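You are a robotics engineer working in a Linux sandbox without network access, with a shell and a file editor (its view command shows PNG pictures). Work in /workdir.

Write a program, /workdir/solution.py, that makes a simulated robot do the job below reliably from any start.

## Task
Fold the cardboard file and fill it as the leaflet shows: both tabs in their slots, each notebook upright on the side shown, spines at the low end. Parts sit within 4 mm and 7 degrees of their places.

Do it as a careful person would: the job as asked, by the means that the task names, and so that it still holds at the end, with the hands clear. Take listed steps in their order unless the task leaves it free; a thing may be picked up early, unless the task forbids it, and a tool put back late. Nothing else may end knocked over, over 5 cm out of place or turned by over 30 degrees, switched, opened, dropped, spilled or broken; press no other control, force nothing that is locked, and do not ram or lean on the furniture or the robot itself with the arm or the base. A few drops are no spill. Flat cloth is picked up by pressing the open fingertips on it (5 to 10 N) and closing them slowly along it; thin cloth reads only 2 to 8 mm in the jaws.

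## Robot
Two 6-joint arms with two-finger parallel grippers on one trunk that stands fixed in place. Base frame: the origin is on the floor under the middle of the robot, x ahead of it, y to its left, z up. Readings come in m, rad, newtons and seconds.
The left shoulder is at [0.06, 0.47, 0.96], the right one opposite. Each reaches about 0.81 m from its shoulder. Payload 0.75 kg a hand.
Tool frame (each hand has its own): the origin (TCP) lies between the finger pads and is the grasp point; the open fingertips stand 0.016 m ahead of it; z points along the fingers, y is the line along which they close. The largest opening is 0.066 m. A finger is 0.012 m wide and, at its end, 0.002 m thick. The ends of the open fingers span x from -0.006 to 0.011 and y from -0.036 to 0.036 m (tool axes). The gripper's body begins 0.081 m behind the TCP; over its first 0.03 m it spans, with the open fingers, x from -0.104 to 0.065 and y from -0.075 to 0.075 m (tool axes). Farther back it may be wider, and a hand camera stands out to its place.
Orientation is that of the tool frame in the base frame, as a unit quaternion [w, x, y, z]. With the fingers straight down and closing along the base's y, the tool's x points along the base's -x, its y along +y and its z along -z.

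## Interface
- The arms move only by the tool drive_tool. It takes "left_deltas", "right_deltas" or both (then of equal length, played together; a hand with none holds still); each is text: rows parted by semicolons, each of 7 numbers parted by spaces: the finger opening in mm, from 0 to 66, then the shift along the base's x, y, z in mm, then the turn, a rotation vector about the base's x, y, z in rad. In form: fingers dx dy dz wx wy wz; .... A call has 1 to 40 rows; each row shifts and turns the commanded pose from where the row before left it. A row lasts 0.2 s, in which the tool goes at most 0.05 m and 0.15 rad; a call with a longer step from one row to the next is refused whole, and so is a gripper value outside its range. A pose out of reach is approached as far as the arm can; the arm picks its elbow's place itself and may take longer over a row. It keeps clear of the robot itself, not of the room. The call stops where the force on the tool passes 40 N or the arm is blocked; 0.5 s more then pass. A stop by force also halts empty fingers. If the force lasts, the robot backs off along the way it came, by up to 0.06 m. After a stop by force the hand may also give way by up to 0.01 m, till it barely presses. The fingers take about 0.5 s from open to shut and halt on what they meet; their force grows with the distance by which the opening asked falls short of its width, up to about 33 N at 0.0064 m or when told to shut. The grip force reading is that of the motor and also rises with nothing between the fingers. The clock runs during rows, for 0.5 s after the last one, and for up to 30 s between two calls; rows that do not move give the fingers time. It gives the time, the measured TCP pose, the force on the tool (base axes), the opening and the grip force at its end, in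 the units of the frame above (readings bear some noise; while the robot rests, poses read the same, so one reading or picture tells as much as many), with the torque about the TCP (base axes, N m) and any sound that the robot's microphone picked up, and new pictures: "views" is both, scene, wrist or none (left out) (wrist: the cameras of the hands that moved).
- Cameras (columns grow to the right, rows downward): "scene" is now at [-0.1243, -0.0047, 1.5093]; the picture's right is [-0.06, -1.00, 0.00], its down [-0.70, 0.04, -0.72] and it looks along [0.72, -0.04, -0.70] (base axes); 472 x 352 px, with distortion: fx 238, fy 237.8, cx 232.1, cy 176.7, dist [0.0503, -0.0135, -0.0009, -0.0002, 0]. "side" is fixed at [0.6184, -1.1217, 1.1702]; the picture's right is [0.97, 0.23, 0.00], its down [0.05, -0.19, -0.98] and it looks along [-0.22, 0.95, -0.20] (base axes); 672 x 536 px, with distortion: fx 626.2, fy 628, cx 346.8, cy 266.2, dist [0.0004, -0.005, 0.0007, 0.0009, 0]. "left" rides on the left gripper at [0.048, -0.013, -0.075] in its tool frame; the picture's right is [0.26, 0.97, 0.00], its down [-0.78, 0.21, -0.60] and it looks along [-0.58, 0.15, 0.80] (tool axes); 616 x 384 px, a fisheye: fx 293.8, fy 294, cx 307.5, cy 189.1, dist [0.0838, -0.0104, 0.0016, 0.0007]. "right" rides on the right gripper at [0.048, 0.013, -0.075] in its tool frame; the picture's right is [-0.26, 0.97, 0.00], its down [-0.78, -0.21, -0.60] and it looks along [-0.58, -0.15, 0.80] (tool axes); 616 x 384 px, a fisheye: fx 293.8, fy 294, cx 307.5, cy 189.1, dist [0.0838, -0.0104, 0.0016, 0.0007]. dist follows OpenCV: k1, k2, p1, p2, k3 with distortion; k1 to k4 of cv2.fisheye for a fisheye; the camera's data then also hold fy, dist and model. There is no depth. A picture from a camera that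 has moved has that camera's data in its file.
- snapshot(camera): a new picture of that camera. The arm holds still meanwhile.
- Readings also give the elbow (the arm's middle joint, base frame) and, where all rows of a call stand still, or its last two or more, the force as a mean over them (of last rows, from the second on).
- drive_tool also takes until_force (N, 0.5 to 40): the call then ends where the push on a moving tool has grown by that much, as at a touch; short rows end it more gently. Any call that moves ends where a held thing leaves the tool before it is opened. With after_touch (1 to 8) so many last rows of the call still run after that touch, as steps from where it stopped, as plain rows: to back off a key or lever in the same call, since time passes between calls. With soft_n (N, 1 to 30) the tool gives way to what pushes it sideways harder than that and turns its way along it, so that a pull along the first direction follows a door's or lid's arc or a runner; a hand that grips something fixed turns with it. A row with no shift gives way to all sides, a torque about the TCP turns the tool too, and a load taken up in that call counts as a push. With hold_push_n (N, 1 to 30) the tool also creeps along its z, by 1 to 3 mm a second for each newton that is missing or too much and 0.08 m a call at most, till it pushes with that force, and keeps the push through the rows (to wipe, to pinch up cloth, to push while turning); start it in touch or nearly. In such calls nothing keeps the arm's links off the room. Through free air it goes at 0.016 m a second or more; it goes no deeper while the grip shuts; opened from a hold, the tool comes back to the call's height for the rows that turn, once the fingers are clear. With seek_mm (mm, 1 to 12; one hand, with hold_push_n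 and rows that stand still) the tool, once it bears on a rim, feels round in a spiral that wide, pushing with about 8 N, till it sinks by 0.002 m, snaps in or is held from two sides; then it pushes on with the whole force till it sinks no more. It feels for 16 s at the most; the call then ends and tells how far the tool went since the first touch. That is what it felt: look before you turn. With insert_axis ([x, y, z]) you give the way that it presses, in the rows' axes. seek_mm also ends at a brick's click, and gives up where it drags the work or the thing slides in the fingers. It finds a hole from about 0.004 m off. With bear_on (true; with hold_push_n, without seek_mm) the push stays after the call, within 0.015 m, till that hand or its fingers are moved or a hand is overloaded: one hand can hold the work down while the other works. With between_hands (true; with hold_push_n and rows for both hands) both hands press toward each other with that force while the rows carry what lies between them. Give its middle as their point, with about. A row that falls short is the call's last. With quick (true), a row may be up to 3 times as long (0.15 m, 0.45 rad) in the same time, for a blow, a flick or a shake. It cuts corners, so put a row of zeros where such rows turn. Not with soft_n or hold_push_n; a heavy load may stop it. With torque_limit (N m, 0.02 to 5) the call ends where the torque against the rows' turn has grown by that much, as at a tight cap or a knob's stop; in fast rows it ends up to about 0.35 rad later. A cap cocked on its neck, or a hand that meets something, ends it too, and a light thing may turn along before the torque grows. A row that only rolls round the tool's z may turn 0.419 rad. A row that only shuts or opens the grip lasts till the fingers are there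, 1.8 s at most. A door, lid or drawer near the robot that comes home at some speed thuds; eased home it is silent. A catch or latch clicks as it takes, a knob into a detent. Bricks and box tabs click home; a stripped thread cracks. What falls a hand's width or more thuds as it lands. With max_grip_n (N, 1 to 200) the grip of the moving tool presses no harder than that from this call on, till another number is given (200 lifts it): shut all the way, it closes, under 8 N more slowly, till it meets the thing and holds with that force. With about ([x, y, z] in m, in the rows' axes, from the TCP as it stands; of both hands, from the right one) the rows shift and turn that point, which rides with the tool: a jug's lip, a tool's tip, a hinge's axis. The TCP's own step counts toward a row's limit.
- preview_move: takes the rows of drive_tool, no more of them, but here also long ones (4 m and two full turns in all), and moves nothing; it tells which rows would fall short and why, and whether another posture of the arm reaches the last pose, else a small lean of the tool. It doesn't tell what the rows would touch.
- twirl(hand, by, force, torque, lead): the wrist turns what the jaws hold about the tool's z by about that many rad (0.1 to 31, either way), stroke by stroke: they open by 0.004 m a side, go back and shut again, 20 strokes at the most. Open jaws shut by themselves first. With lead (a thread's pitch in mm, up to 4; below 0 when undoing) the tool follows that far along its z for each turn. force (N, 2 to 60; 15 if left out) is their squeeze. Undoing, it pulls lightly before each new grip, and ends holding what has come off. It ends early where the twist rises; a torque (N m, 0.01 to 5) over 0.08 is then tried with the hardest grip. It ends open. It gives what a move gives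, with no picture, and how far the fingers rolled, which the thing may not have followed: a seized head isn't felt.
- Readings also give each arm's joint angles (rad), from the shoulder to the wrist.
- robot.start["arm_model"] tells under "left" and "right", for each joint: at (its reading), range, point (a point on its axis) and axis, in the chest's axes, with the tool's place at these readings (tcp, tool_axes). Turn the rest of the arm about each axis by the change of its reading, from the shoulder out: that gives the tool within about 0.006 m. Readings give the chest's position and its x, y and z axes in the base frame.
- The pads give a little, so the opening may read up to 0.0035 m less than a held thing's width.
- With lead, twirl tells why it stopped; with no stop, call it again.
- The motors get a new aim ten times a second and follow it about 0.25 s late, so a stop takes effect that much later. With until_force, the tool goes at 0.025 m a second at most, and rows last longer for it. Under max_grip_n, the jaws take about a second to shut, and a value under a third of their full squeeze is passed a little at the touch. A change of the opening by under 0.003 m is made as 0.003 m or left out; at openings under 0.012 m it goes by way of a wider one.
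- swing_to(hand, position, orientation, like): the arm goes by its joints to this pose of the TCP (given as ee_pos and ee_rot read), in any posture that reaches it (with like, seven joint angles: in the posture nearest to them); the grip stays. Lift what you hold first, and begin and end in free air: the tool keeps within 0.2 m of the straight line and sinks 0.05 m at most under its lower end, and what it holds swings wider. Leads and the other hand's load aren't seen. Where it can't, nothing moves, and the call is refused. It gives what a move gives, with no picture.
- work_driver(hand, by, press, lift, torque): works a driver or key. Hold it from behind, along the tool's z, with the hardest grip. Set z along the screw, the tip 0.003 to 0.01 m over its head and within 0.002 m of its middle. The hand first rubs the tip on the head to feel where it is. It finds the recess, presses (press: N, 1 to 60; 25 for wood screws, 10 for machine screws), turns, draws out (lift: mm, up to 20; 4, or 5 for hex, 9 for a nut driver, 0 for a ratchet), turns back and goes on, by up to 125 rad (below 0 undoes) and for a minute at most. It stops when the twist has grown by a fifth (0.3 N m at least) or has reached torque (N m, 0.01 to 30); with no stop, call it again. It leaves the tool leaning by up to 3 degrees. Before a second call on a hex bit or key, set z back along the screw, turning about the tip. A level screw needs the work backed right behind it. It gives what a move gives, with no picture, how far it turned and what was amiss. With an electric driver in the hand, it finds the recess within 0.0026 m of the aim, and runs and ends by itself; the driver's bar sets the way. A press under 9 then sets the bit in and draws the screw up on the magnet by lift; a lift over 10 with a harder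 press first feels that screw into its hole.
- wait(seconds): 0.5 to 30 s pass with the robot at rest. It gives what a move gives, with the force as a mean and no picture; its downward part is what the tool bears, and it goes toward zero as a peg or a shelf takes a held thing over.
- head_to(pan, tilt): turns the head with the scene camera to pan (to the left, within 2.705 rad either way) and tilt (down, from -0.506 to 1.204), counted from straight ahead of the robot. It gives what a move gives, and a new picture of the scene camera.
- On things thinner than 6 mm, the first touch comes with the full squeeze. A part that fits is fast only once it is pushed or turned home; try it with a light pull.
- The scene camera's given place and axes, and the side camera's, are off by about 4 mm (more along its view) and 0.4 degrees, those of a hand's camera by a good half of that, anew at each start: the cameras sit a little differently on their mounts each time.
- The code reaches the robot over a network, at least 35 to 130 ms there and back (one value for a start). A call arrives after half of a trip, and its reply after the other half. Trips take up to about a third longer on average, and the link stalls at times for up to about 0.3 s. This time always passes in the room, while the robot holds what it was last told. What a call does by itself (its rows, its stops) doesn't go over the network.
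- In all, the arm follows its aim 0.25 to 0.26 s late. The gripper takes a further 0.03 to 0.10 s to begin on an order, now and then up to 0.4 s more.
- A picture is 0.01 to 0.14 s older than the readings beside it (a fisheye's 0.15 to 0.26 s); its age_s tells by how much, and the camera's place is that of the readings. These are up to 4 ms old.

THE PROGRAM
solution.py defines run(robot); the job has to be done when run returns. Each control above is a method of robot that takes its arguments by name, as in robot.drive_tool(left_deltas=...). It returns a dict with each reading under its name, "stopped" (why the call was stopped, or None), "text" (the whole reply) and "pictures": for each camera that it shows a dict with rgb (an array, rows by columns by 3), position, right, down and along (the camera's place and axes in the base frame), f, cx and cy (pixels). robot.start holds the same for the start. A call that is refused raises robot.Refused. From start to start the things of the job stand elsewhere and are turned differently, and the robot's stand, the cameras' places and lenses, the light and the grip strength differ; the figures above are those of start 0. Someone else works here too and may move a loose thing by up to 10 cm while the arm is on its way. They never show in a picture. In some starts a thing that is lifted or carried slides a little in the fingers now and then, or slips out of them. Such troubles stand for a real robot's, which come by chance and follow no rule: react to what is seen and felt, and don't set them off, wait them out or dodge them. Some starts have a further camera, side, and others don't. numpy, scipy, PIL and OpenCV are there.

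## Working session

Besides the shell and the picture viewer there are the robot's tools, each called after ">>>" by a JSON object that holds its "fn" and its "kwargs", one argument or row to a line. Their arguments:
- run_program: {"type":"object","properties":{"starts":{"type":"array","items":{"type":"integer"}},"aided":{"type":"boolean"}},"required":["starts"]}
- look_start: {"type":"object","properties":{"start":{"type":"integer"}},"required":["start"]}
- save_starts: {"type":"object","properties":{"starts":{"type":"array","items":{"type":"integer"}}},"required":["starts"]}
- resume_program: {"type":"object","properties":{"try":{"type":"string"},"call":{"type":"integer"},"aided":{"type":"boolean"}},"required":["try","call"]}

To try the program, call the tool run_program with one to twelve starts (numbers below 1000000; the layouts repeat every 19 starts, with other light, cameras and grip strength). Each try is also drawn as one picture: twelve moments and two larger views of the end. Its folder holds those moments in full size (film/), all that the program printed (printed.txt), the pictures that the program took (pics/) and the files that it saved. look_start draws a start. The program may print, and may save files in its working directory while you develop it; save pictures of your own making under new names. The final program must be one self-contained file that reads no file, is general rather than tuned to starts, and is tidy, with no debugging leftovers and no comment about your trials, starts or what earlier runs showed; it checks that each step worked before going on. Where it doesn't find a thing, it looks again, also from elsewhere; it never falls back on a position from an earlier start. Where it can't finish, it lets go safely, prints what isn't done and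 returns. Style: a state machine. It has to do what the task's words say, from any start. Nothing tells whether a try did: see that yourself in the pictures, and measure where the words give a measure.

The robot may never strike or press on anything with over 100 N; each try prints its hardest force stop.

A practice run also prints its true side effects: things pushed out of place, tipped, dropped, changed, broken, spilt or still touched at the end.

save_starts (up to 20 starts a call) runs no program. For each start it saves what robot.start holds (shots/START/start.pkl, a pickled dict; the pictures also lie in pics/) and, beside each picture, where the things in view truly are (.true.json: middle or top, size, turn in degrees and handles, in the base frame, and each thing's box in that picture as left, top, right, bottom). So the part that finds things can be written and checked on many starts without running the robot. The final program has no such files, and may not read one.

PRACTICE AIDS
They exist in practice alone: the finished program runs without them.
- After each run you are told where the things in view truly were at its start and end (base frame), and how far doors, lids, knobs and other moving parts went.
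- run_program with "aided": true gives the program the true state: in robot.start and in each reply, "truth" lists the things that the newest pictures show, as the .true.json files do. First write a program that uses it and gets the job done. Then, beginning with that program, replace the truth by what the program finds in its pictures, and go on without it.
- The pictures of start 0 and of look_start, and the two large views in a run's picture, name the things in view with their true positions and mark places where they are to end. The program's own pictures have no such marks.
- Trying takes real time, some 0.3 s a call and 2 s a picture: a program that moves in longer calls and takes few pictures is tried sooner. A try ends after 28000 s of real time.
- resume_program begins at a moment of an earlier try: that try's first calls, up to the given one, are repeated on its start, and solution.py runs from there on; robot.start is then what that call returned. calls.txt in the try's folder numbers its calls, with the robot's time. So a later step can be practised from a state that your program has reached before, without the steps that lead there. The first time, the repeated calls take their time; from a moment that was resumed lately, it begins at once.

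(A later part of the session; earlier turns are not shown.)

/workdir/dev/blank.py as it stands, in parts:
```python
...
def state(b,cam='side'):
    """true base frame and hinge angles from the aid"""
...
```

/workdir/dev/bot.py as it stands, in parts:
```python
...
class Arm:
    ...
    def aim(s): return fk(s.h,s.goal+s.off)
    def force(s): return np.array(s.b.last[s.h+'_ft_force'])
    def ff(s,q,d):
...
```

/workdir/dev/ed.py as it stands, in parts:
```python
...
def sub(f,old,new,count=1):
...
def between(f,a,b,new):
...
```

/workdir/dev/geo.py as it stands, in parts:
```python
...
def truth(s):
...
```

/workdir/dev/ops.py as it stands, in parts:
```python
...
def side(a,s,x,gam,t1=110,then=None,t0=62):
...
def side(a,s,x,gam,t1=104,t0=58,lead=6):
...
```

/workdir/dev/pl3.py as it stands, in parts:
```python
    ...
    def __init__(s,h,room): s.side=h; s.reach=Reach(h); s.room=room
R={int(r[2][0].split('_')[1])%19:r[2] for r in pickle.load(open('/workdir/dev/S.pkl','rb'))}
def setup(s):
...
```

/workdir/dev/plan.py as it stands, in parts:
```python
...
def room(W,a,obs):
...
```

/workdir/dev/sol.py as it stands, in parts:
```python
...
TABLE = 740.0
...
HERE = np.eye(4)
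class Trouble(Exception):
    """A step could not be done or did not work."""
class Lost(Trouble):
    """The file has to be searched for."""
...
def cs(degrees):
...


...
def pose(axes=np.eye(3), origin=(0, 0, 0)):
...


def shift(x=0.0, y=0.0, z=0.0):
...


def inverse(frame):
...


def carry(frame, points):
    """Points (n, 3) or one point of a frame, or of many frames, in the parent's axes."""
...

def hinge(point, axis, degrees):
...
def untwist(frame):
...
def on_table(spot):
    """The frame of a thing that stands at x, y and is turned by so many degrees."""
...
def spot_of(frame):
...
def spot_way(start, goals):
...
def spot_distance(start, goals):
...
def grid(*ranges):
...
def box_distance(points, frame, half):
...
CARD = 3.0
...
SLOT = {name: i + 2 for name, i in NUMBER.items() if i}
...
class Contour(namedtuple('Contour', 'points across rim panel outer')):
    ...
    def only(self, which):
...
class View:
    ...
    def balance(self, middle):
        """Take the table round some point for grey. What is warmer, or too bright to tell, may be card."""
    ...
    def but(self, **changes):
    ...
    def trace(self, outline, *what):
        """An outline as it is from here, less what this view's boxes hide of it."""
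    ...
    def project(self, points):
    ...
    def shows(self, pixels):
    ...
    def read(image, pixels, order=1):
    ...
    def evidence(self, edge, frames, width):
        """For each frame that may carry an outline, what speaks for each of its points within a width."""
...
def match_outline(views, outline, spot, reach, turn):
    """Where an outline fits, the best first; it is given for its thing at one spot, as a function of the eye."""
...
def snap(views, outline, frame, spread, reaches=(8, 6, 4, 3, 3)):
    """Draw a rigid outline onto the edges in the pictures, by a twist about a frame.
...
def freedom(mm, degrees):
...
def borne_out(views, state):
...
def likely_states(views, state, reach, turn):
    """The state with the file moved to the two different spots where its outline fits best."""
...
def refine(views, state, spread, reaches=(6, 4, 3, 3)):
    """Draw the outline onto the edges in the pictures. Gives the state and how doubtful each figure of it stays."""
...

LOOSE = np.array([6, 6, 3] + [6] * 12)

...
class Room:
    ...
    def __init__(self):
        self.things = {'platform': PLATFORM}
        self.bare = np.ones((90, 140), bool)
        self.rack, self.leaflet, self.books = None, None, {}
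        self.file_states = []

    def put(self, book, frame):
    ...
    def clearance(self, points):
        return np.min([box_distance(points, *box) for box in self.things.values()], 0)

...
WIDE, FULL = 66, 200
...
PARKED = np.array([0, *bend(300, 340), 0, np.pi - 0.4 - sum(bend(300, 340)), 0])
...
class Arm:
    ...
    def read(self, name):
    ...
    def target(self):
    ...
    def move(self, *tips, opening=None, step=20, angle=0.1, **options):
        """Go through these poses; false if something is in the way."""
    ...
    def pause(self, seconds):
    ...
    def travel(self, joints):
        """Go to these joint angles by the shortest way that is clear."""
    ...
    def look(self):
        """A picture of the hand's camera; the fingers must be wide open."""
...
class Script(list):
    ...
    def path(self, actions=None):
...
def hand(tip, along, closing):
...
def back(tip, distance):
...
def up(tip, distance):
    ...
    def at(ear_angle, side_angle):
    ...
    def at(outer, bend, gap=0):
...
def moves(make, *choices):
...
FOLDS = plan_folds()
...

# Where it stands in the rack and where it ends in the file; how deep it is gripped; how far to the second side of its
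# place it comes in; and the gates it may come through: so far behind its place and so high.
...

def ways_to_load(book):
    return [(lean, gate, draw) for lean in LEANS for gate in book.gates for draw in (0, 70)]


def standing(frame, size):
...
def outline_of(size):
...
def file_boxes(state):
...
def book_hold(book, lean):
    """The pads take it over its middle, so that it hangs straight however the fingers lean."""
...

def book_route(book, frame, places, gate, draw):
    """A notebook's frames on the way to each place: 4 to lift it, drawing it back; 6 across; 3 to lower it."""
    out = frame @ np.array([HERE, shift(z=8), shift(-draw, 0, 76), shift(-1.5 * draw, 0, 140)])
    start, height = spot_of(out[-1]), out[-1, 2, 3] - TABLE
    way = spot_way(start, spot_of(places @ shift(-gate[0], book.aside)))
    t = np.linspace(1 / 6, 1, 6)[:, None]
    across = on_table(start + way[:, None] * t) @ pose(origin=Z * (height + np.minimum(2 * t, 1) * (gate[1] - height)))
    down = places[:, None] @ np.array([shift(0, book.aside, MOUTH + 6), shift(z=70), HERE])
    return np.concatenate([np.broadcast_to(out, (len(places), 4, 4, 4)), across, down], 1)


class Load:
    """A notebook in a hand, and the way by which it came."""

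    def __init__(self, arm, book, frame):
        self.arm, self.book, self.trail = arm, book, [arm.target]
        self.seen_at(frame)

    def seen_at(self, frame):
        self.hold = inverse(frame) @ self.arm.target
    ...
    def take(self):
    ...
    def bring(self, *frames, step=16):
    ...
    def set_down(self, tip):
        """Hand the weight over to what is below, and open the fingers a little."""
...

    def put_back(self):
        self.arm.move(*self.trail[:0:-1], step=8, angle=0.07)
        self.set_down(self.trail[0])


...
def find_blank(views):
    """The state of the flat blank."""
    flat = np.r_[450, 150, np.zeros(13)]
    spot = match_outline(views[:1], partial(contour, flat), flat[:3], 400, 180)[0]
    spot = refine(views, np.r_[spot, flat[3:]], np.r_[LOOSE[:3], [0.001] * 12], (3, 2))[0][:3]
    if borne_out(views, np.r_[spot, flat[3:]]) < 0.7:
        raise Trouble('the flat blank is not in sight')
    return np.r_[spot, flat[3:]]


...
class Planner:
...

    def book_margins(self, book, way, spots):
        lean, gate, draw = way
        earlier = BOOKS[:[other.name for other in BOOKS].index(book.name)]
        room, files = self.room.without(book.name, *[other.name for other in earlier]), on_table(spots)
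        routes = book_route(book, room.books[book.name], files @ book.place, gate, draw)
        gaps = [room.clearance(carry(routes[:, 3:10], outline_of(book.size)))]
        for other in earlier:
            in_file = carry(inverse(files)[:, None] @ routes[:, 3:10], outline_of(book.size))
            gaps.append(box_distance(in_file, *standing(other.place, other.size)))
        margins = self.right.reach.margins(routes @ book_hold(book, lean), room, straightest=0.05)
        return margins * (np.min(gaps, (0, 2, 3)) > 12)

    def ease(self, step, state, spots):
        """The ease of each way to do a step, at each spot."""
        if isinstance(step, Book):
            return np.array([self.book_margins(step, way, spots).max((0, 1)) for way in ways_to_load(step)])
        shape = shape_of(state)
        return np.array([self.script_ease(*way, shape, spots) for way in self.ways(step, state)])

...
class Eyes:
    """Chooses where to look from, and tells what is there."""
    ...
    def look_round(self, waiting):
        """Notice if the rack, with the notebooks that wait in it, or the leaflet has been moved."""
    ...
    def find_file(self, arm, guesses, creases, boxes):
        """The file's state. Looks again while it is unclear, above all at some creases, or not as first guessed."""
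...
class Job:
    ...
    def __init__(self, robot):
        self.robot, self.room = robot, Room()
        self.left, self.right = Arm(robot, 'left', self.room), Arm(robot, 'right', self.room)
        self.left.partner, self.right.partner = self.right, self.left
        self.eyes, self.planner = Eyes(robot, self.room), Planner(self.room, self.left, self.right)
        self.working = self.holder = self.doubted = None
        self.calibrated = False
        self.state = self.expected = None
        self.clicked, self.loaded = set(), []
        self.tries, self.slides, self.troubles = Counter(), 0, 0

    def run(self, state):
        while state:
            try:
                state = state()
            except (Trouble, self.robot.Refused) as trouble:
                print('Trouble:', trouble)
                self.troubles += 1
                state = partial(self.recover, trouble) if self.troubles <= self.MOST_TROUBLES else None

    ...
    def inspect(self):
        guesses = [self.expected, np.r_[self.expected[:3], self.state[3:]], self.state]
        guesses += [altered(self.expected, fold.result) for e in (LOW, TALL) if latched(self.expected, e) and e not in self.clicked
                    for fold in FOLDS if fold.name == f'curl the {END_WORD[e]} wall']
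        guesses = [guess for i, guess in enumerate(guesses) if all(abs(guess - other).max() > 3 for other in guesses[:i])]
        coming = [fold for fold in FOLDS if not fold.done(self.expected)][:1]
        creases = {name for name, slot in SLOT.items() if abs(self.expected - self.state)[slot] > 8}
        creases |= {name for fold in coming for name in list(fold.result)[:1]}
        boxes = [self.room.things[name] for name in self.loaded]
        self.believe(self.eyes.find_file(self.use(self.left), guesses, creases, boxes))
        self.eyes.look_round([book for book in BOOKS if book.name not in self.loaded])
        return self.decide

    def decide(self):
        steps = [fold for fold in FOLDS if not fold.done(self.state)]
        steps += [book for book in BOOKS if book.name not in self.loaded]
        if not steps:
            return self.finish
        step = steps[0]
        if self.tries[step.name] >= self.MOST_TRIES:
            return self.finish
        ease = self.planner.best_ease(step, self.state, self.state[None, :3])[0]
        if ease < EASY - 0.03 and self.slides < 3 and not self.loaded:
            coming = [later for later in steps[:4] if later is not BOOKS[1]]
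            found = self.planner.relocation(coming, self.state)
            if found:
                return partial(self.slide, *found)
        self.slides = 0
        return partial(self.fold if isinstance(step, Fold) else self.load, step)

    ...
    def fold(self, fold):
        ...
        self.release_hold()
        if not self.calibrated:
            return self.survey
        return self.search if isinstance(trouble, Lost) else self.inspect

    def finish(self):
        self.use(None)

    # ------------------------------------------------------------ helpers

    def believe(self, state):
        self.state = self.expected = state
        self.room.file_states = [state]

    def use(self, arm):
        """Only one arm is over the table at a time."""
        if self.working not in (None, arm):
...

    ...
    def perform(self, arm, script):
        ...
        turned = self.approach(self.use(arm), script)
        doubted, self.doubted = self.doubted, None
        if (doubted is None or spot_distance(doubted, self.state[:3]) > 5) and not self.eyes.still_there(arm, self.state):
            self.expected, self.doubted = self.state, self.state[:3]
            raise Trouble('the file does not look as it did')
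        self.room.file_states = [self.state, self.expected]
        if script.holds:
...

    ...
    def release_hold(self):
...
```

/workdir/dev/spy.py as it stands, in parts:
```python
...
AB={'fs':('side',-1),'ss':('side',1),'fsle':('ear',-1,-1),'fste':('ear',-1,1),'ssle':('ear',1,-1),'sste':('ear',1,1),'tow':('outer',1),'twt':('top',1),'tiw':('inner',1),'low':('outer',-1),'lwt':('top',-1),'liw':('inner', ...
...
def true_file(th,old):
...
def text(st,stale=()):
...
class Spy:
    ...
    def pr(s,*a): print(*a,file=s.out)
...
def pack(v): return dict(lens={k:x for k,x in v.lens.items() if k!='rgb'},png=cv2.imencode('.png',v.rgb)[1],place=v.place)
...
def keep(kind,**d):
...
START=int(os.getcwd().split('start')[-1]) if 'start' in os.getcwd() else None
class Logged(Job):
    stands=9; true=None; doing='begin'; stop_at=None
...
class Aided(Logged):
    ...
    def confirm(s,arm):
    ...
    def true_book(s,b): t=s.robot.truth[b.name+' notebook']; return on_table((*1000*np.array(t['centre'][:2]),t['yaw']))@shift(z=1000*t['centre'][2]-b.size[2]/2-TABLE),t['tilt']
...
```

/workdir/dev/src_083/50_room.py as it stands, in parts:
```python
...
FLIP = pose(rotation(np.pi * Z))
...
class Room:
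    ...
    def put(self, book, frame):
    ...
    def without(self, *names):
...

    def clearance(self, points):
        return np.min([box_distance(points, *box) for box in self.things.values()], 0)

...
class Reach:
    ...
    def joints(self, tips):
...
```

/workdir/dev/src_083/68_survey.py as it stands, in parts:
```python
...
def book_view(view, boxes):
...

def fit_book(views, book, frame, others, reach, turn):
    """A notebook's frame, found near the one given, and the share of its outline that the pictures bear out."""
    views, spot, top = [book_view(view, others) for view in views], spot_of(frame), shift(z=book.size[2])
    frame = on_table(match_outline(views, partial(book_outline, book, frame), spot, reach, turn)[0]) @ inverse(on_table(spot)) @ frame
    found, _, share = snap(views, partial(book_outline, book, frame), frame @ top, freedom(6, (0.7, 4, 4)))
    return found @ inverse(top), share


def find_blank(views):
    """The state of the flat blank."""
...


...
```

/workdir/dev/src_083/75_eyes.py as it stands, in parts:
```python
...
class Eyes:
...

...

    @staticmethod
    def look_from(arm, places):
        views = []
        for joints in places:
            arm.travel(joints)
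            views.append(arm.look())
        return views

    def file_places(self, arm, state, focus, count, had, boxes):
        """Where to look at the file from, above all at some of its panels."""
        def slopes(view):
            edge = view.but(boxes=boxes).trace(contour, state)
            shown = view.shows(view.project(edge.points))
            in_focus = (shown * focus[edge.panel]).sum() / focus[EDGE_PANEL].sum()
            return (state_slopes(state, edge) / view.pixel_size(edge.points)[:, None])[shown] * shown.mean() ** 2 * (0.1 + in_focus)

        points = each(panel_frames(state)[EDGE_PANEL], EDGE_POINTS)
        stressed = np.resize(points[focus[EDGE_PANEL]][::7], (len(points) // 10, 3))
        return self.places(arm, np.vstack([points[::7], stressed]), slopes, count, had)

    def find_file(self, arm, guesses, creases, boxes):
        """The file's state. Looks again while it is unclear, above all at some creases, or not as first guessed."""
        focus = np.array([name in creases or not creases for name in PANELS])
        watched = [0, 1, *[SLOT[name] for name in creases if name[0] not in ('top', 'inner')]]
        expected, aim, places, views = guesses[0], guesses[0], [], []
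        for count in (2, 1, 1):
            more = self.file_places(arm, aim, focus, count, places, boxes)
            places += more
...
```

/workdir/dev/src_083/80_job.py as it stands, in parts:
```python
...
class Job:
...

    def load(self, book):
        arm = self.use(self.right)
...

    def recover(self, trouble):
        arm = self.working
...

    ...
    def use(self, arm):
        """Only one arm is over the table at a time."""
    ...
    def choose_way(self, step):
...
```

```bash
cd /workdir; cat > /tmp/e.py <<'EOF'
import sys; sys.path.insert(0,'/workdir/dev')
from ed import *
sub('68_survey.py','''def find_blank(views):''','''def fit_held_book(views, book, frame, fingertips):
    """The same for a notebook that may have sunk in the fingers, or turned in them."""
    grip = pose(frame[:3, :3], fingertips)
    slips = pose(origin=grid(np.arange(-12, 13, 4), np.arange(-8, 9, 4), np.arange(-20, 9, 4)))
    slips = (grip @ slips[:, None] @ hinge((0, 0, 0), Y, np.arange(-18, 19, 2))).reshape(-1, 4, 4) @ inverse(grip)
    merit = sum(view.evidence(view.trace(book_outline, book, frame).only(slice(None, None, 2)), slips, 3.5).sum(1) for view in views)
    frame, top = slips[merit.argmax()] @ frame, shift(z=book.size[2])
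    found, _, share = snap(views, partial(book_outline, book, frame), frame @ top, freedom(6, (2, 4, 4)))
    return found @ inverse(top), share


def find_blank(views):''')
sub('68_survey.py','''def fit_book(views, book, frame, others, reach, turn):
    """A notebook's frame, found near the one given, and the share of its outline that the pictures bear out."""
    views, spot, top = [book_view(view, others) for view in views], spot_of(frame), shift(z=book.size[2])
    frame = on_table(match_outline(views, partial(book_outline, book, frame), spot, reach, turn)[0]) @ inverse(on_table(spot)) @ frame
''','''def fit_book(views, book, frame):
    """A notebook's frame, found near the one given, and the share of its outline that the pictures bear out."""
    spot, top = spot_of(frame), shift(z=book.size[2])
    frame = on_table(match_outline(views, partial(book_outline, book, frame), spot, 32, 12)[0]) @ inverse(on_table(spot)) @ frame
''')
sub('50_room.py','''    def clearance(self, points):''','''    def hiding(self, book):
        """The boxes that may hide a notebook."""
        files = [box for state in self.file_states for box in file_boxes(state)]
        return [*self.without(book.name).things.values(), *files]

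    def clearance(self, points):''')
between('75_eyes.py','    @staticmethod\n    def still_there',None,'''    @staticmethod
    def still_there(view, outline, *what):
        """Whether a view shows an outline about where it was."""
        edge = view.trace(outline, *what)
        merit = view.evidence(edge.only(edge.outer), pose(origin=grid((0, -4, 4), (0, -4, 4), [0])), 4)
        return merit.sum(1).max() >= 0.22 * np.count_nonzero(merit[0])

    def book_places(self, arm, book, frame, count, had):
        def slopes(view):
            edge = view.but(boxes=self.room.hiding(book)).trace(book_outline, book, frame)
            shown = view.shows(view.project(edge.points))
            return view.slopes(edge, frame)[shown] * freedom(1, 0.3) * shown.sum() / (len(shown) + 10)

        return self.places(arm, carry(frame, outline_of(book.size))[1::2], slopes, count, had, (250, 380))

    def find_book(self, arm, book, frame, fit=fit_book):
        """The frame of a notebook that is about where it is thought to be, and the views that show it."""
        places, views = [], []
        for count in (2, 1, 1):
            more = self.book_places(arm, book, frame, count, places)
            places += more
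            views += self.look_from(arm, more)
            found, share = fit([book_view(view, self.room.hiding(book)) for view in views], book, frame)
            if share > 0.75:
                return found, views
        raise Trouble(f'the {book.name} notebook is not where it should be')
''')
between('80_job.py','    def load(self, book):','    def recover(self','''    def fetch(self, book):
        arm = self.use(self.right)
        self.room.put(book, self.eyes.find_book(arm, book, self.room.books[book.name])[0])
        frame, place = self.room.books[book.name], on_table(self.state[:3]) @ book.place
        lean, gate, draw = way = ways_to_load(book)[self.choose_way(book)]
        margins = self.planner.book_margins(book, way, self.state[None, :3])[..., 0]
        flip, posture = np.unravel_index(margins.argmax(), margins.shape)
        tip = frame @ book_hold(book, lean) @ (FLIP if flip else HERE)
        arm.travel(arm.reach.joints(hover(tip))[posture])
        self.confirm(frame, book_view(arm.look(), self.room.hiding(book)), book_outline, book, frame)
        arm.grip(44, FULL)
        if not arm.move(tip, step=8):
            raise Trouble(f'the hand met something over the {book.name} notebook')
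        self.load = Load(arm, book, frame)
        self.load.take()
        route = book_route(book, frame, place[None], gate, draw)[0]
        self.load.bring(*route[1:3], step=8)
        self.load.bring(*route[3:10])
        return partial(self.insert, book, gate)

    def insert(self, book, gate):
        load, arm = self.load, self.load.arm
        stops = [shift(-gate[0], book.aside, gate[1]), shift(0, book.aside, MOUTH + 6), shift(z=MOUTH)]
        self.watch([book.place @ stop for stop in (stops[0], stops[1], HERE)])
        for stop in stops[1:]:
            load.bring(on_table(self.state[:3]) @ book.place @ stop, step=8)
        return self.inspect

''')
EOF
python3 /tmp/e.py
```

```text
(no output)
```

```bash
cd /workdir; cat > /tmp/e.py <<'EOF'
import sys; sys.path.insert(0,'/workdir/dev')
from ed import *
between('65_books.py','# Where it stands in the rack','def ways_to_load','''# Its weight in N; where it stands in the rack and where it ends in the file; how deep it is gripped; how far to the
# second side of its place it comes over the file and goes down; the gates it may come through: so far behind, so high.
Book = namedtuple('Book', 'name size weight tint slot place depth aside gates')
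BOOKS = (Book('orange', np.array([150, 22, 185]), 3.0, (0.4, 0.4), shift(0, 36, 10), shift(0, -14.5, CARD), 30, (7, 7), ((0, 152),)),
         Book('green', np.array([155, 24, 210]), 3.8, (-0.2, 0.2), shift(0, -36, 10), shift(0, 14, CARD), 21, (12, -1.5),
              ((0, 212), (185, 148))))
LEANS = (0, 15, 30, 45, 60, 72, 80)


''')
between('65_books.py','def book_route','class Load','''def hover(tip):
    return up(back(tip, 75), 45)


def way_in(book, gate):
    """From the gate to the mouth of the file, and down to its floor; as frames from the notebook's place."""
    over, down = book.aside
    return np.array([shift(-gate[0], over, gate[1]), shift(0, over, 142), shift(0, down, 136), shift(0, down, 40), shift(z=8)])


def book_route(book, frame, places, gate, draw):
    """A notebook's frames on the way to each place: 4 to lift it, drawing it back; 6 across to the gate; then in."""
    out = frame @ np.array([HERE, shift(z=8), shift(-draw, 0, 76), shift(-1.5 * draw, 0, 140)])
    start, height = spot_of(out[-1]), out[-1, 2, 3] - TABLE
    down = places[:, None] @ way_in(book, gate)
    t = np.linspace(1 / 6, 5 / 6, 5)[:, None]
    across = on_table(start + spot_way(start, spot_of(down[:, 0]))[:, None] * t)
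    across = across @ pose(origin=Z * (height + np.minimum(2 * t, 1) * (gate[1] - height)))
    return np.concatenate([np.broadcast_to(out, (len(places), 4, 4, 4)), across, down], 1)


def misplaced(book, frame, state):
    """How far a notebook is from its place; a degree counts as half a millimetre."""
    middle = shift(z=book.size[2] / 2)
    off = untwist(inverse(on_table(state[:3]) @ book.place @ middle) @ frame @ middle)
    return max(np.hypot(*off[:2]), np.degrees(np.linalg.norm(off[3:])) / 2)


''')
between('70_plan.py','    def book_margins','    def ease(self','''    def book_margins(self, book, way, spots):
        lean, gate, draw = way
        earlier = BOOKS[:[other.name for other in BOOKS].index(book.name)]
        room, files = self.room.without(book.name, *[other.name for other in earlier]), on_table(spots)
        routes = book_route(book, room.books[book.name], files @ book.place, gate, draw)
        outlines = carry(routes[:, :10], outline_of(book.size))
        clear = room.clearance(outlines[:, 3:]).min((1, 2)) > 12
        for other in earlier:
            gaps = box_distance(carry(inverse(files)[:, None], outlines), *standing(other.place, other.size)).min(-1)
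            clear &= gaps[:, 3:].min(1) > np.minimum(12, gaps[:, 0] - 2)
        tips = routes @ book_hold(book, lean)
        hovering = np.broadcast_to(hover(tips[0, 0]), tips[:, :1].shape) if len(tips) else tips[:, :1]
        return self.right.reach.margins(np.concatenate([hovering, tips], 1), room, straightest=0.05) * clear

''')
sub('50_room.py','''        self.file_states = []
''','''        self.file_states, self.reserved = [], []
''')
sub('50_room.py','for box in self.things.values()], 0)','for box in (*self.things.values(), *self.reserved)], 0)')
sub('45_fit.py','LOOSE = np.array([6, 6, 3] + [6] * 12)','LOOSE, RIGID = np.array([6, 6, 3] + [6] * 12), np.array([6, 6, 3] + [0.001] * 12)')
sub('68_survey.py','np.r_[LOOSE[:3], [0.001] * 12]','RIGID')
between('75_eyes.py','    def book_places',None,'''    @staticmethod
    def follow_file(views, state, boxes):
        """The file, in the shape that it had, as these views place it."""
        views = [view.balance(state[:2]).but(boxes=boxes) for view in views]
        state = refine(views, likely_states(views, state, 16, 6)[0], RIGID, (3, 2))[0]
        if borne_out(views, state) < 0.6:
            raise Lost('the file is not where it was')
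        return state

    def find_book(self, arm, book, frame, fit=fit_book):
        """The frame of a notebook that is about where it is thought to be, and the views that show it."""
        def slopes(view):
            edge = view.but(boxes=boxes).trace(book_outline, book, frame)
            shown = view.shows(view.project(edge.points))
            return view.slopes(edge, frame)[shown] * freedom(1, 0.3) * shown.sum() / (len(shown) + 10)

        boxes, places, views = self.room.hiding(book) + arm.partner.boxes(arm.partner.target), [], []
        for count in (2, 1, 1):
            more = self.places(arm, carry(frame, outline_of(book.size))[1::2], slopes, count, places, (250, 380))
            places += more
            views += self.look_from(arm, more)
            found, share = fit([book_view(view, boxes) for view in views], book, frame)
            if share > 0.75:
                return found, views
        raise Trouble(f'the {book.name} notebook is not where it should be')
''')
between('80_job.py','    def fetch(self, book):','    # ------------------------------------------------------------ helpers','''    def fetch(self, book):
        """Take a notebook from where it stands and carry it to a gate near the file."""
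        arm = self.use(self.right)
        self.room.put(book, self.eyes.find_book(arm, book, self.room.books[book.name])[0])
        frame = self.room.books[book.name]
        lean, gate, draw = way = ways_to_load(book)[self.choose_way(book)]
        margins = self.planner.book_margins(book, way, self.state[None, :3])[..., 0]
        flip, posture = np.unravel_index(margins.argmax(), margins.shape)
        tip = frame @ book_hold(book, lean) @ (FLIP if flip else HERE)
        arm.travel(arm.reach.joints(hover(tip))[posture])
        self.confirm(spot_of(frame), book_view(arm.look(), self.room.hiding(book)), book_outline, book, frame)
        arm.grip(44, FULL)
        if not arm.move(tip, step=8):
            raise Trouble(f'the hand met something over the {book.name} notebook')
        self.load = Load(arm, book, frame)
        self.load.take()
        route = book_route(book, frame, self.place(book)[None], gate, draw)[0]
        self.load.bring(*route[1:3], step=8)
        self.load.bring(*route[3:10])
        return partial(self.insert, book, way_in(book, gate))

    def insert(self, book, stops):
        """Lower the notebook into the file, while the other hand's camera watches."""
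        load, arm = self.load, self.load.arm
        for frame in self.place(book) @ stops:
            self.room.reserved += [standing(frame, book.size), *arm.boxes(frame @ load.hold)]
        for ahead in (stops[1:3], stops[2:]):
            self.watch(load.frame, partial(fit_held_book, fingertips=arm.target[:3, 3]))
            load.bring(*self.place(book) @ ahead, step=6)
        for corrections in range(4):
            load.set_down(up(self.place(book) @ load.hold, -1))
            self.filed[book.name] = book
            self.room.put(book, self.place(book))
            self.watch(self.place(book), fit_book)
            if corrections == 3 or misplaced(book, load.frame, self.state) < 1.8:
                break
            load.take()
            load.bring(up(load.frame, 6), up(self.place(book), 6), step=3)
        self.let_go()
        return self.inspect

    def recover(self, trouble):
        self.expected = self.state if self.load else self.expected
        self.let_go()
        if not self.calibrated:
            return self.survey
        return self.search if isinstance(trouble, Lost) else self.inspect

    def finish(self):
        self.let_go()
        self.use(None)
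        if self.state is None:
            print('Not done: nothing was folded or filled.')
            return
        undone = [fold.name for fold in FOLDS if not fold.done(self.state)]
        undone += [f'put the {book.name} notebook in its place' for book in BOOKS if not self.in_place(book, 4)]
        print('Not done: ' + '; '.join(undone) + '.' if undone else 'The file is folded and filled.')

''')
sub('80_job.py','''    def use(self, arm):''','''    def place(self, book):
        return on_table(self.state[:3]) @ book.place

    def in_place(self, book, within):
        return book.name in self.filed and misplaced(book, self.room.books[book.name], self.state) < within

    def confirm(self, spot, view, outline, *what):
        """Make sure from the hand's camera that a thing has not been moved, unless it was just found there again."""
        doubted, self.doubted = self.doubted, None
        if (doubted is None or spot_distance(doubted, spot) > 5) and not self.eyes.still_there(view, outline, *what):
            self.expected, self.doubted = self.state, spot
            raise Trouble('what the hand came for does not look as it did')

    def watch(self, frame, fit):
        """Measure the notebook at the hand and the file under it, in the same pictures."""
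        load, self.watcher = self.load, self.load.arm.partner
        frame, views = self.eyes.find_book(self.watcher, load.book, frame, fit)
        boxes = [self.room.things[name] for name in self.filed] + load.arm.boxes(load.arm.target)
        self.believe(self.eyes.follow_file(views, self.state, [*boxes, standing(frame, load.book.size)]))
        load.seen_at(frame)

    def let_go(self):
        """Take the hands off whatever they are at. A notebook in the air goes back to where it came from."""
        arm, watcher, load = self.working, self.watcher, self.load
        self.watcher = None
        if watcher:
            watcher.travel(PARKED)
        self.room.reserved, self.load = [], None
        if load:
            load.leave()
        elif arm:
            arm.push = np.zeros(3)
            arm.grip(WIDE)
            arm.move(back(arm.tip, 40), up(back(arm.tip, 40), 40), step=10)
        self.release_hold()

    def use(self, arm):''')
sub('80_job.py','''        doubted, self.doubted = self.doubted, None
        if (doubted is None or spot_distance(doubted, self.state[:3]) > 5) and not self.eyes.still_there(arm, self.state):
            self.expected, self.doubted = self.state, self.state[:3]
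            raise Trouble('the file does not look as it did')
''','''        self.confirm(self.state[:3], arm.look(), contour, self.state)
''')
between('65_books.py','    def put_back',None,'''    def leave(self):
        """Take the hand away; if it still holds the notebook, go back with it first."""
        if self.held:
            self.arm.move(*self.trail[::-1], step=8, angle=0.07)
            self.set_down(self.trail[0])
        self.arm.load = 0
        self.arm.grip(self.book.size[1] + 12)
        self.arm.move(up(self.arm.target, self.book.depth + 30), step=6)
        self.arm.grip(WIDE)
''')
sub('80_job.py','self.working = self.holder = self.doubted = None','self.working = self.holder = self.watcher = self.load = self.doubted = None')
sub('80_job.py','self.clicked, self.loaded = set(), []','self.clicked, self.filed = set(), {}')
sub('80_job.py','if self.troubles <= self.MOST_TROUBLES else None','if self.troubles <= self.MOST_TROUBLES else self.finish if self.troubles < self.MOST_TROUBLES + 3 else None')
between('80_job.py',"        boxes = [self.room.things[name] for name in self.loaded]","        ease = self.planner.best_ease",'''        boxes = [self.room.things[name] for name in self.filed]
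        self.believe(self.eyes.find_file(self.use(self.left), guesses, creases, boxes))
        for name, book in self.filed.items():
            frame, views = self.eyes.find_book(self.left, book, self.room.books[name])
            seen = self.eyes.follow_file(views, self.state, boxes)
            self.room.put(book, on_table(self.state[:3]) @ inverse(on_table(seen[:3])) @ frame)
        self.eyes.look_round([book for book in BOOKS if book.name not in self.filed])
        return self.decide

    def decide(self):
        steps = [fold for fold in FOLDS if not fold.done(self.state) and not self.filed]
        steps += [book for book in list(self.filed.values())[-1:] if not self.in_place(book, 3.2) and self.tries[book.name] < 3]
        steps += [book for book in BOOKS if book.name not in self.filed]
        if not steps or self.tries[steps[0].name] >= self.MOST_TRIES:
            return self.finish
        step = steps[0]
''')
sub('80_job.py','and not self.loaded:','and not self.filed:')
sub('80_job.py','else self.load, step)','else self.fetch, step)')
EOF
python3 /tmp/e.py; python3 dev/build.py; python3 -m pyflakes dev/sol.py 2>/dev/null | head; cat dev/tb.py; cat dev/ds.py
```

```text
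from ds import *
def tb(T,b): t=T[b.name+' notebook']; return on_table((*1000*np.array(t['centre'][:2]),t['yaw']))@shift(z=1000*t['centre'][2]-b.size[2]/2-TABLE)
if __name__=='__main__':
  ims=[]; rng=np.random.default_rng(0)
  for t,d in dataset('books'):
    views=[unpack(p,'right') for p in d['views']]; txt=t
    for b in BOOKS:
        if b.name in d['loaded']: continue
        T=tb(d['truth'],b); others=[standing(tb(d['truth'],o),o.size) for o in BOOKS if o is not b]+[standing(T@inverse(b.slot),RACK)]; G=T@twist(np.r_[rng.uniform(-18,18,2),0,0,0,rng.uniform(-.12,.12)]); t0=time.time()
        F,q=fit_book(views,b,G,others,32,12); q2=0; D=untwist(inverse(T@shift(z=b.size[2]))@F@shift(z=b.size[2]))
        for v in views:
            w=book_view(v,others); e=w.trace(book_outline,b,F); m,p=w.find_edges(e,3); P=v.project(e.points); c=np.clip(np.median(P,0).astype(int)-110,0,(396,164)); im=cv2.resize(v.rgb[c[1]:c[1]+220,c[0]:c[0]+220],None,fx=1.7,fy=1.7,interpolation=cv2.INTER_CUBIC)
            for (x,y),g in zip((P-c+.5)*1.7-.5,(p>.25)&(abs(m)<1.3)): cv2.circle(im,(int(round(x)),int(round(y))),1,(0,0,255) if g else (255,0,255),-1)
            if q<0.86: ims.append(caption(im,t))
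        txt+=' | %s %s %.2f (flip %.2f)'%(D[:3],np.degrees(D[3:]),q,q2)
    print(txt,'%.1fs'%(time.time()-t0))
  ims and sheet(ims[:8],4)
import sys; sys.path.insert(0,'/workdir/dev')
from spy import *
def dataset(kind,runs='0[6-9][0-9]_*'):
    for run in sorted(glob.glob('/workdir/runs/'+runs)):
        if os.path.exists(run+'/data.pkl'):
            for i,(k,d) in enumerate(records(run)):
                if k==kind: yield os.path.basename(run).replace('start','')+':%d'%i,d
def item(tag):
    r,i=tag.split(':'); return list(records('/workdir/runs/'+r.replace('_','_start')))[int(i)][1]
def sheet(ims,cols,sc=1,name='a'):
    ims=[cv2.resize(np.ascontiguousarray(i[...,::-1]),None,fx=sc,fy=sc,interpolation=cv2.INTER_AREA if sc<1 else cv2.INTER_CUBIC) for i in ims]
    while len(ims)%cols: ims.append(ims[0]*0)
    cv2.imwrite('/workdir/dev/%s.png'%name,np.vstack([np.hstack(ims[i:i+cols]) for i in range(0,len(ims),cols)]))
def caption(im,t): im=np.ascontiguousarray(im).copy(); cv2.putText(im,t,(3,18),0,0.6,(255,255,0),2); return im
def dots(im,q,c):
    for x,y in np.round(q).astype(int):
        if 0<=x<im.shape[1] and 0<=y<im.shape[0]: im[y,x]=c
    return im
def grey(a,lo,hi): return np.repeat((np.clip((a-lo)/(hi-lo),0,1)*255).astype(np.uint8)[...,None],3,2)
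if __name__=='__main__':
    for kind in ('scene','file','hover','books'):
        c=Counter(t.split(':')[0].split('_')[1] for t,d in dataset(kind)); print(kind,sum(c.values()),dict(c))
    F=list(dataset('file')); rng=np.random.default_rng(1); ims=[]; seen=set()
    for i in rng.permutation(len(F)):
        t,d=F[i]; s=t.split(':')[0].split('_')[1]
        if s not in seen and d['true'][3]>40: seen.add(s); ims.append(caption(unpack(d['views'][0],d['side']).rgb,t+' '+d['doing']))
    sheet(ims[:12],3,0.75)
```

```bash
cd /workdir; python3 - <<'EOF'
s=open('dev/spy.py').read()
s=s[:s.index('class Logged(Job)')]+'''def true_book(truth,b):
    t=truth[b.name+' notebook']; return on_table((*1000*np.array(t['centre'][:2]),t['yaw']))@shift(z=1000*t['centre'][2]-b.size[2]/2-TABLE),t['tilt']
def ints(v): return ','.join('%.0f'%(x+0.) for x in v).replace('-0','0')
def tenths(v): return ','.join('%.1f'%x for x in v)
class SpyEyes(Eyes):
    def scene(s,*head):
        v=super().scene(*head)
        if head: keep('scene',view=pack(v),head=head,truth=list(s.robot.truth.values()))
        return v
    def look_from(s,arm,places):
        views=Eyes.look_from(arm,places); s.views+=views; return views
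    def find_file(s,arm,guesses,creases,boxes):
        s.views=[]; j=s.job; s.robot.fresh={}; st=None; t0=time.process_time()
        try: st=super().find_file(arm,guesses,creases,boxes); return st
        finally:
            doing=j.doing; j.note_truth(st,len(s.views))
            keep('file',views=[pack(v) for v in s.views],side=arm.side,before=j.state,expected=j.expected,guesses=guesses,creases=creases,boxes=boxes,true=j.true,found=st,doing=doing,truth=dict(s.robot.truth))
    def find_book(s,arm,book,frame,fit=fit_book):
        s.views=[]; r=s.robot; r.fresh={}; F=None; j=s.job; boxes=s.room.hiding(book)+arm.partner.boxes(arm.partner.target)
        try: F,views=super().find_book(arm,book,frame,fit); return F,views
        finally:
            keep('book',views=[pack(v) for v in s.views],side=arm.side,book=book.name,frame=frame,held=fit is not fit_book,tip=arm.partner.target,read=arm.partner.tip,boxes=boxes,found=F,state=j.state,truth=dict(r.truth),arm=arm.partner.boxes(arm.partner.target),filed={n:s.room.things[n] for n in j.filed})
            if book.name+' notebook' in r.fresh:
                T,tilt=true_book(r.fresh,book); m=shift(z=book.size[2]/2); j.true=true_file(r.truth,j.true)[0]; P=inverse(on_table(j.true[:3])@book.place)@T
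                txt='   %s %s%d true%s tilt %.1f'%(book.name,'held' if fit is not fit_book else arm.side[0],len(s.views),' @'+tenths(P[:3,3])+' yaw %.1f'%spot_of(P)[2] if abs(P[:2,3]).max()<250 and arm.side=='left' else '',tilt)
                if F is not None: txt+=' err '+tenths((inverse(T@m)@F@m)[:3,3])+' yaw %.1f seen %s'%(spot_of(inverse(T)@F)[2],tenths(np.degrees(untwist(inverse(on_table(spot_of(F)))@F)[3:5])))
            else: txt='   %s unseen'%book.name
            r.pr(txt,'FAILED'*(F is None),' '.join(r.notes)); r.notes.clear()
    def follow_file(s,views,state,boxes):
        st=Eyes.follow_file(views,state,boxes); t=s.job.true; s.robot.notes.append('(file err %s)'%tenths(spot_of(inverse(on_table(t[:3]))@on_table(st[:3])))); return st
    def still_there(s,view,outline,*what):
        ok=Eyes.still_there(view,outline,*what); j=s.job
        keep('hover',view=pack(view),side=j.working.side,what=what if outline is contour else (what[0].name,what[1]),boxes=view.boxes,state=j.state,true=true_file(s.robot.truth,j.true)[0],truth=dict(s.robot.truth),doing=j.doing,ok=ok)
        if not ok: s.robot.notes.append('MOVED?')
        return ok
class Logged(Job):
    true=None; doing='begin'; stop_at=None; force={}
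    def __init__(s,robot):
        super().__init__(robot); s.eyes=SpyEyes(robot,s.room); s.eyes.job=s; s.eyes.views=[]
    def choose_way(s,step):
        s.doing=step.name; w=super().choose_way(step)
        if step.name in s.force: order=s.force[step.name]; n=len(step.moves(s.state)); w=w//n*n+order[(s.tries[step.name]-1)%len(order)]
        s.doing='%s:%s(%.2f)'%(step.name.replace('the ',''),w if isinstance(step,Fold) else ways_to_load(step)[w],s.planner.ease(step,s.state,s.state[None,:3])[w,0]); return w
    def slide(s,arm,script):
        s.doing='slide %s %s'%(arm.side[0],ints(spot_of(on_table(s.state[:3])@script.carried[-1]))); return super().slide(arm,script)
    def decide(s):
        nxt=super().decide()
        if s.stop_at and s.stop_at(s,nxt): return None
        return nxt
    def recover(s,trouble): s.robot.notes.append('RECOVER(%s)'%str(trouble)[:60]); return super().recover(trouble)
    def note_truth(s,st=None,n=0):
        r=s.robot; t=''
        if r.truth:
            s.true,tilt,stale=true_file(r.fresh,s.true); t=text(s.true,stale)+(' TILT %.0f'%tilt if tilt>1.5 else '')
            if st is None: t+=' LOST'
            else:
                d=st-s.true; d[:3]=spot_way(s.true[:3],st[:3].copy()); bad=['%s%+.0f'%(k,d[SLOT[x]]) for k,x in AB.items() if abs(d[SLOT[x]])>(4 if x[0] in('side','outer') else 9) and k not in stale]
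                t+=' e%.0f'%np.hypot(*d[:2])*int(np.hypot(*d[:2])>2.5)+' yaw%+.0f'%d[2]*int(abs(d[2])>1.5)+(' !'+','.join(bad) if bad else '')+' v%d'%n*(n>2)
        elif st is not None: t=text(st)
        r.pr('%4d %-28s %s %s'%(r.r._n,s.doing,t,' '.join(r.notes))); r.notes.clear(); s.doing='(look)'
def launch(robot,cls,**attrs):
    spy=Spy(robot); t=time.time(); pickle.dump(dict(spy.start),open('start.pkl','wb')); job=cls(spy)
    for k,v in attrs.items(): setattr(cls,k,staticmethod(v) if callable(v) else v)
    try: job.run(job.survey)
    except Exception: spy.pr(traceback.format_exc()[-900:])
    spy.pr('END',job.doing,' '.join(spy.notes),'sim %.0f real %.0f cpu %.0f'%(spy.time,time.time()-t,time.process_time()))
'''
open('dev/spy.py','w').write(s)
EOF
cat > solution.py <<'EOF'
import sys; sys.path.insert(0,'/workdir/dev')
from spy import *
class Grips(Logged):
    def decide(s):
        r=s.robot; arm=s.use(s.right)
        for book,lean,x,depth in [(BOOKS[0],0,0,30),(BOOKS[0],30,6,30),(BOOKS[0],0,-12,30),(BOOKS[0],0,-25,30),(BOOKS[0],15,-40,30),(BOOKS[1],0,0,21),(BOOKS[1],45,8,21),(BOOKS[1],80,12,17),(BOOKS[1],45,-5,21),(BOOKS[1],80,-10,17),(BOOKS[1],0,-25,21)]:
            try: s.room.put(book,s.eyes.find_book(arm,book,s.room.books[book.name])[0])
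            except Trouble: return
            F=true_book(r.truth,book)[0]; s.room.put(book,F)
            tip=F@hand((x,0,book.size[2]-depth),(cs(lean)[1],0,-cs(lean)[0]),Y)
            m=arm.reach.margins(np.array([[hover(tip),tip,up(tip,50),up(tip,100)]]),s.room.without(book.name),0.05)[...,0]; flip,post=np.unravel_index(m.argmax(),m.shape)
            if m.max()<0.05: r.pr('skip',lean,x); continue
            tip=tip@(FLIP if flip else HERE); arm.travel(arm.reach.joints(hover(tip))[post]); s.eyes.still_there(book_view(arm.look(),s.room.hiding(book)),book_outline,book,F)
            arm.grip(44,FULL); arm.move(tip,step=8); f0=arm.read('ft_force')[2]; s.load=L=Load(arm,book,F); L.take(); txt='%s lean %d x %d flip %d w %.1f:'%(book.name,lean,x,flip,arm.width)
            def show():
                r.fresh={}; r.snapshot(camera='scene'); r.snapshot(camera='right'); T,tilt=true_book(r.truth,book); D=inverse(L.frame)@T
                return ' [%s t%.1f servo %s f%.1f]'%(tenths(D[:3,3]),tilt,ints((inverse(L.frame)@arm.tip)[:3,3]-L.hold[:3,3]),arm.read('ft_force')[2])
            txt+=show()
            try:
                L.bring(up(F,8),up(F,50),step=8); txt+=show(); L.bring(up(F,100),up(F,40)); arm.pause(8); txt+=show()
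            except Trouble as e: txt+=str(e)
            s.let_go(); r.pr(txt,' '.join(r.notes)); r.notes.clear()
def run(robot):
    sol.FOLDS.clear()
    launch(robot,Grips if START%19 in(4,7) else Logged,MOST_TROUBLES=3)
EOF
```

```text
(no output)
```

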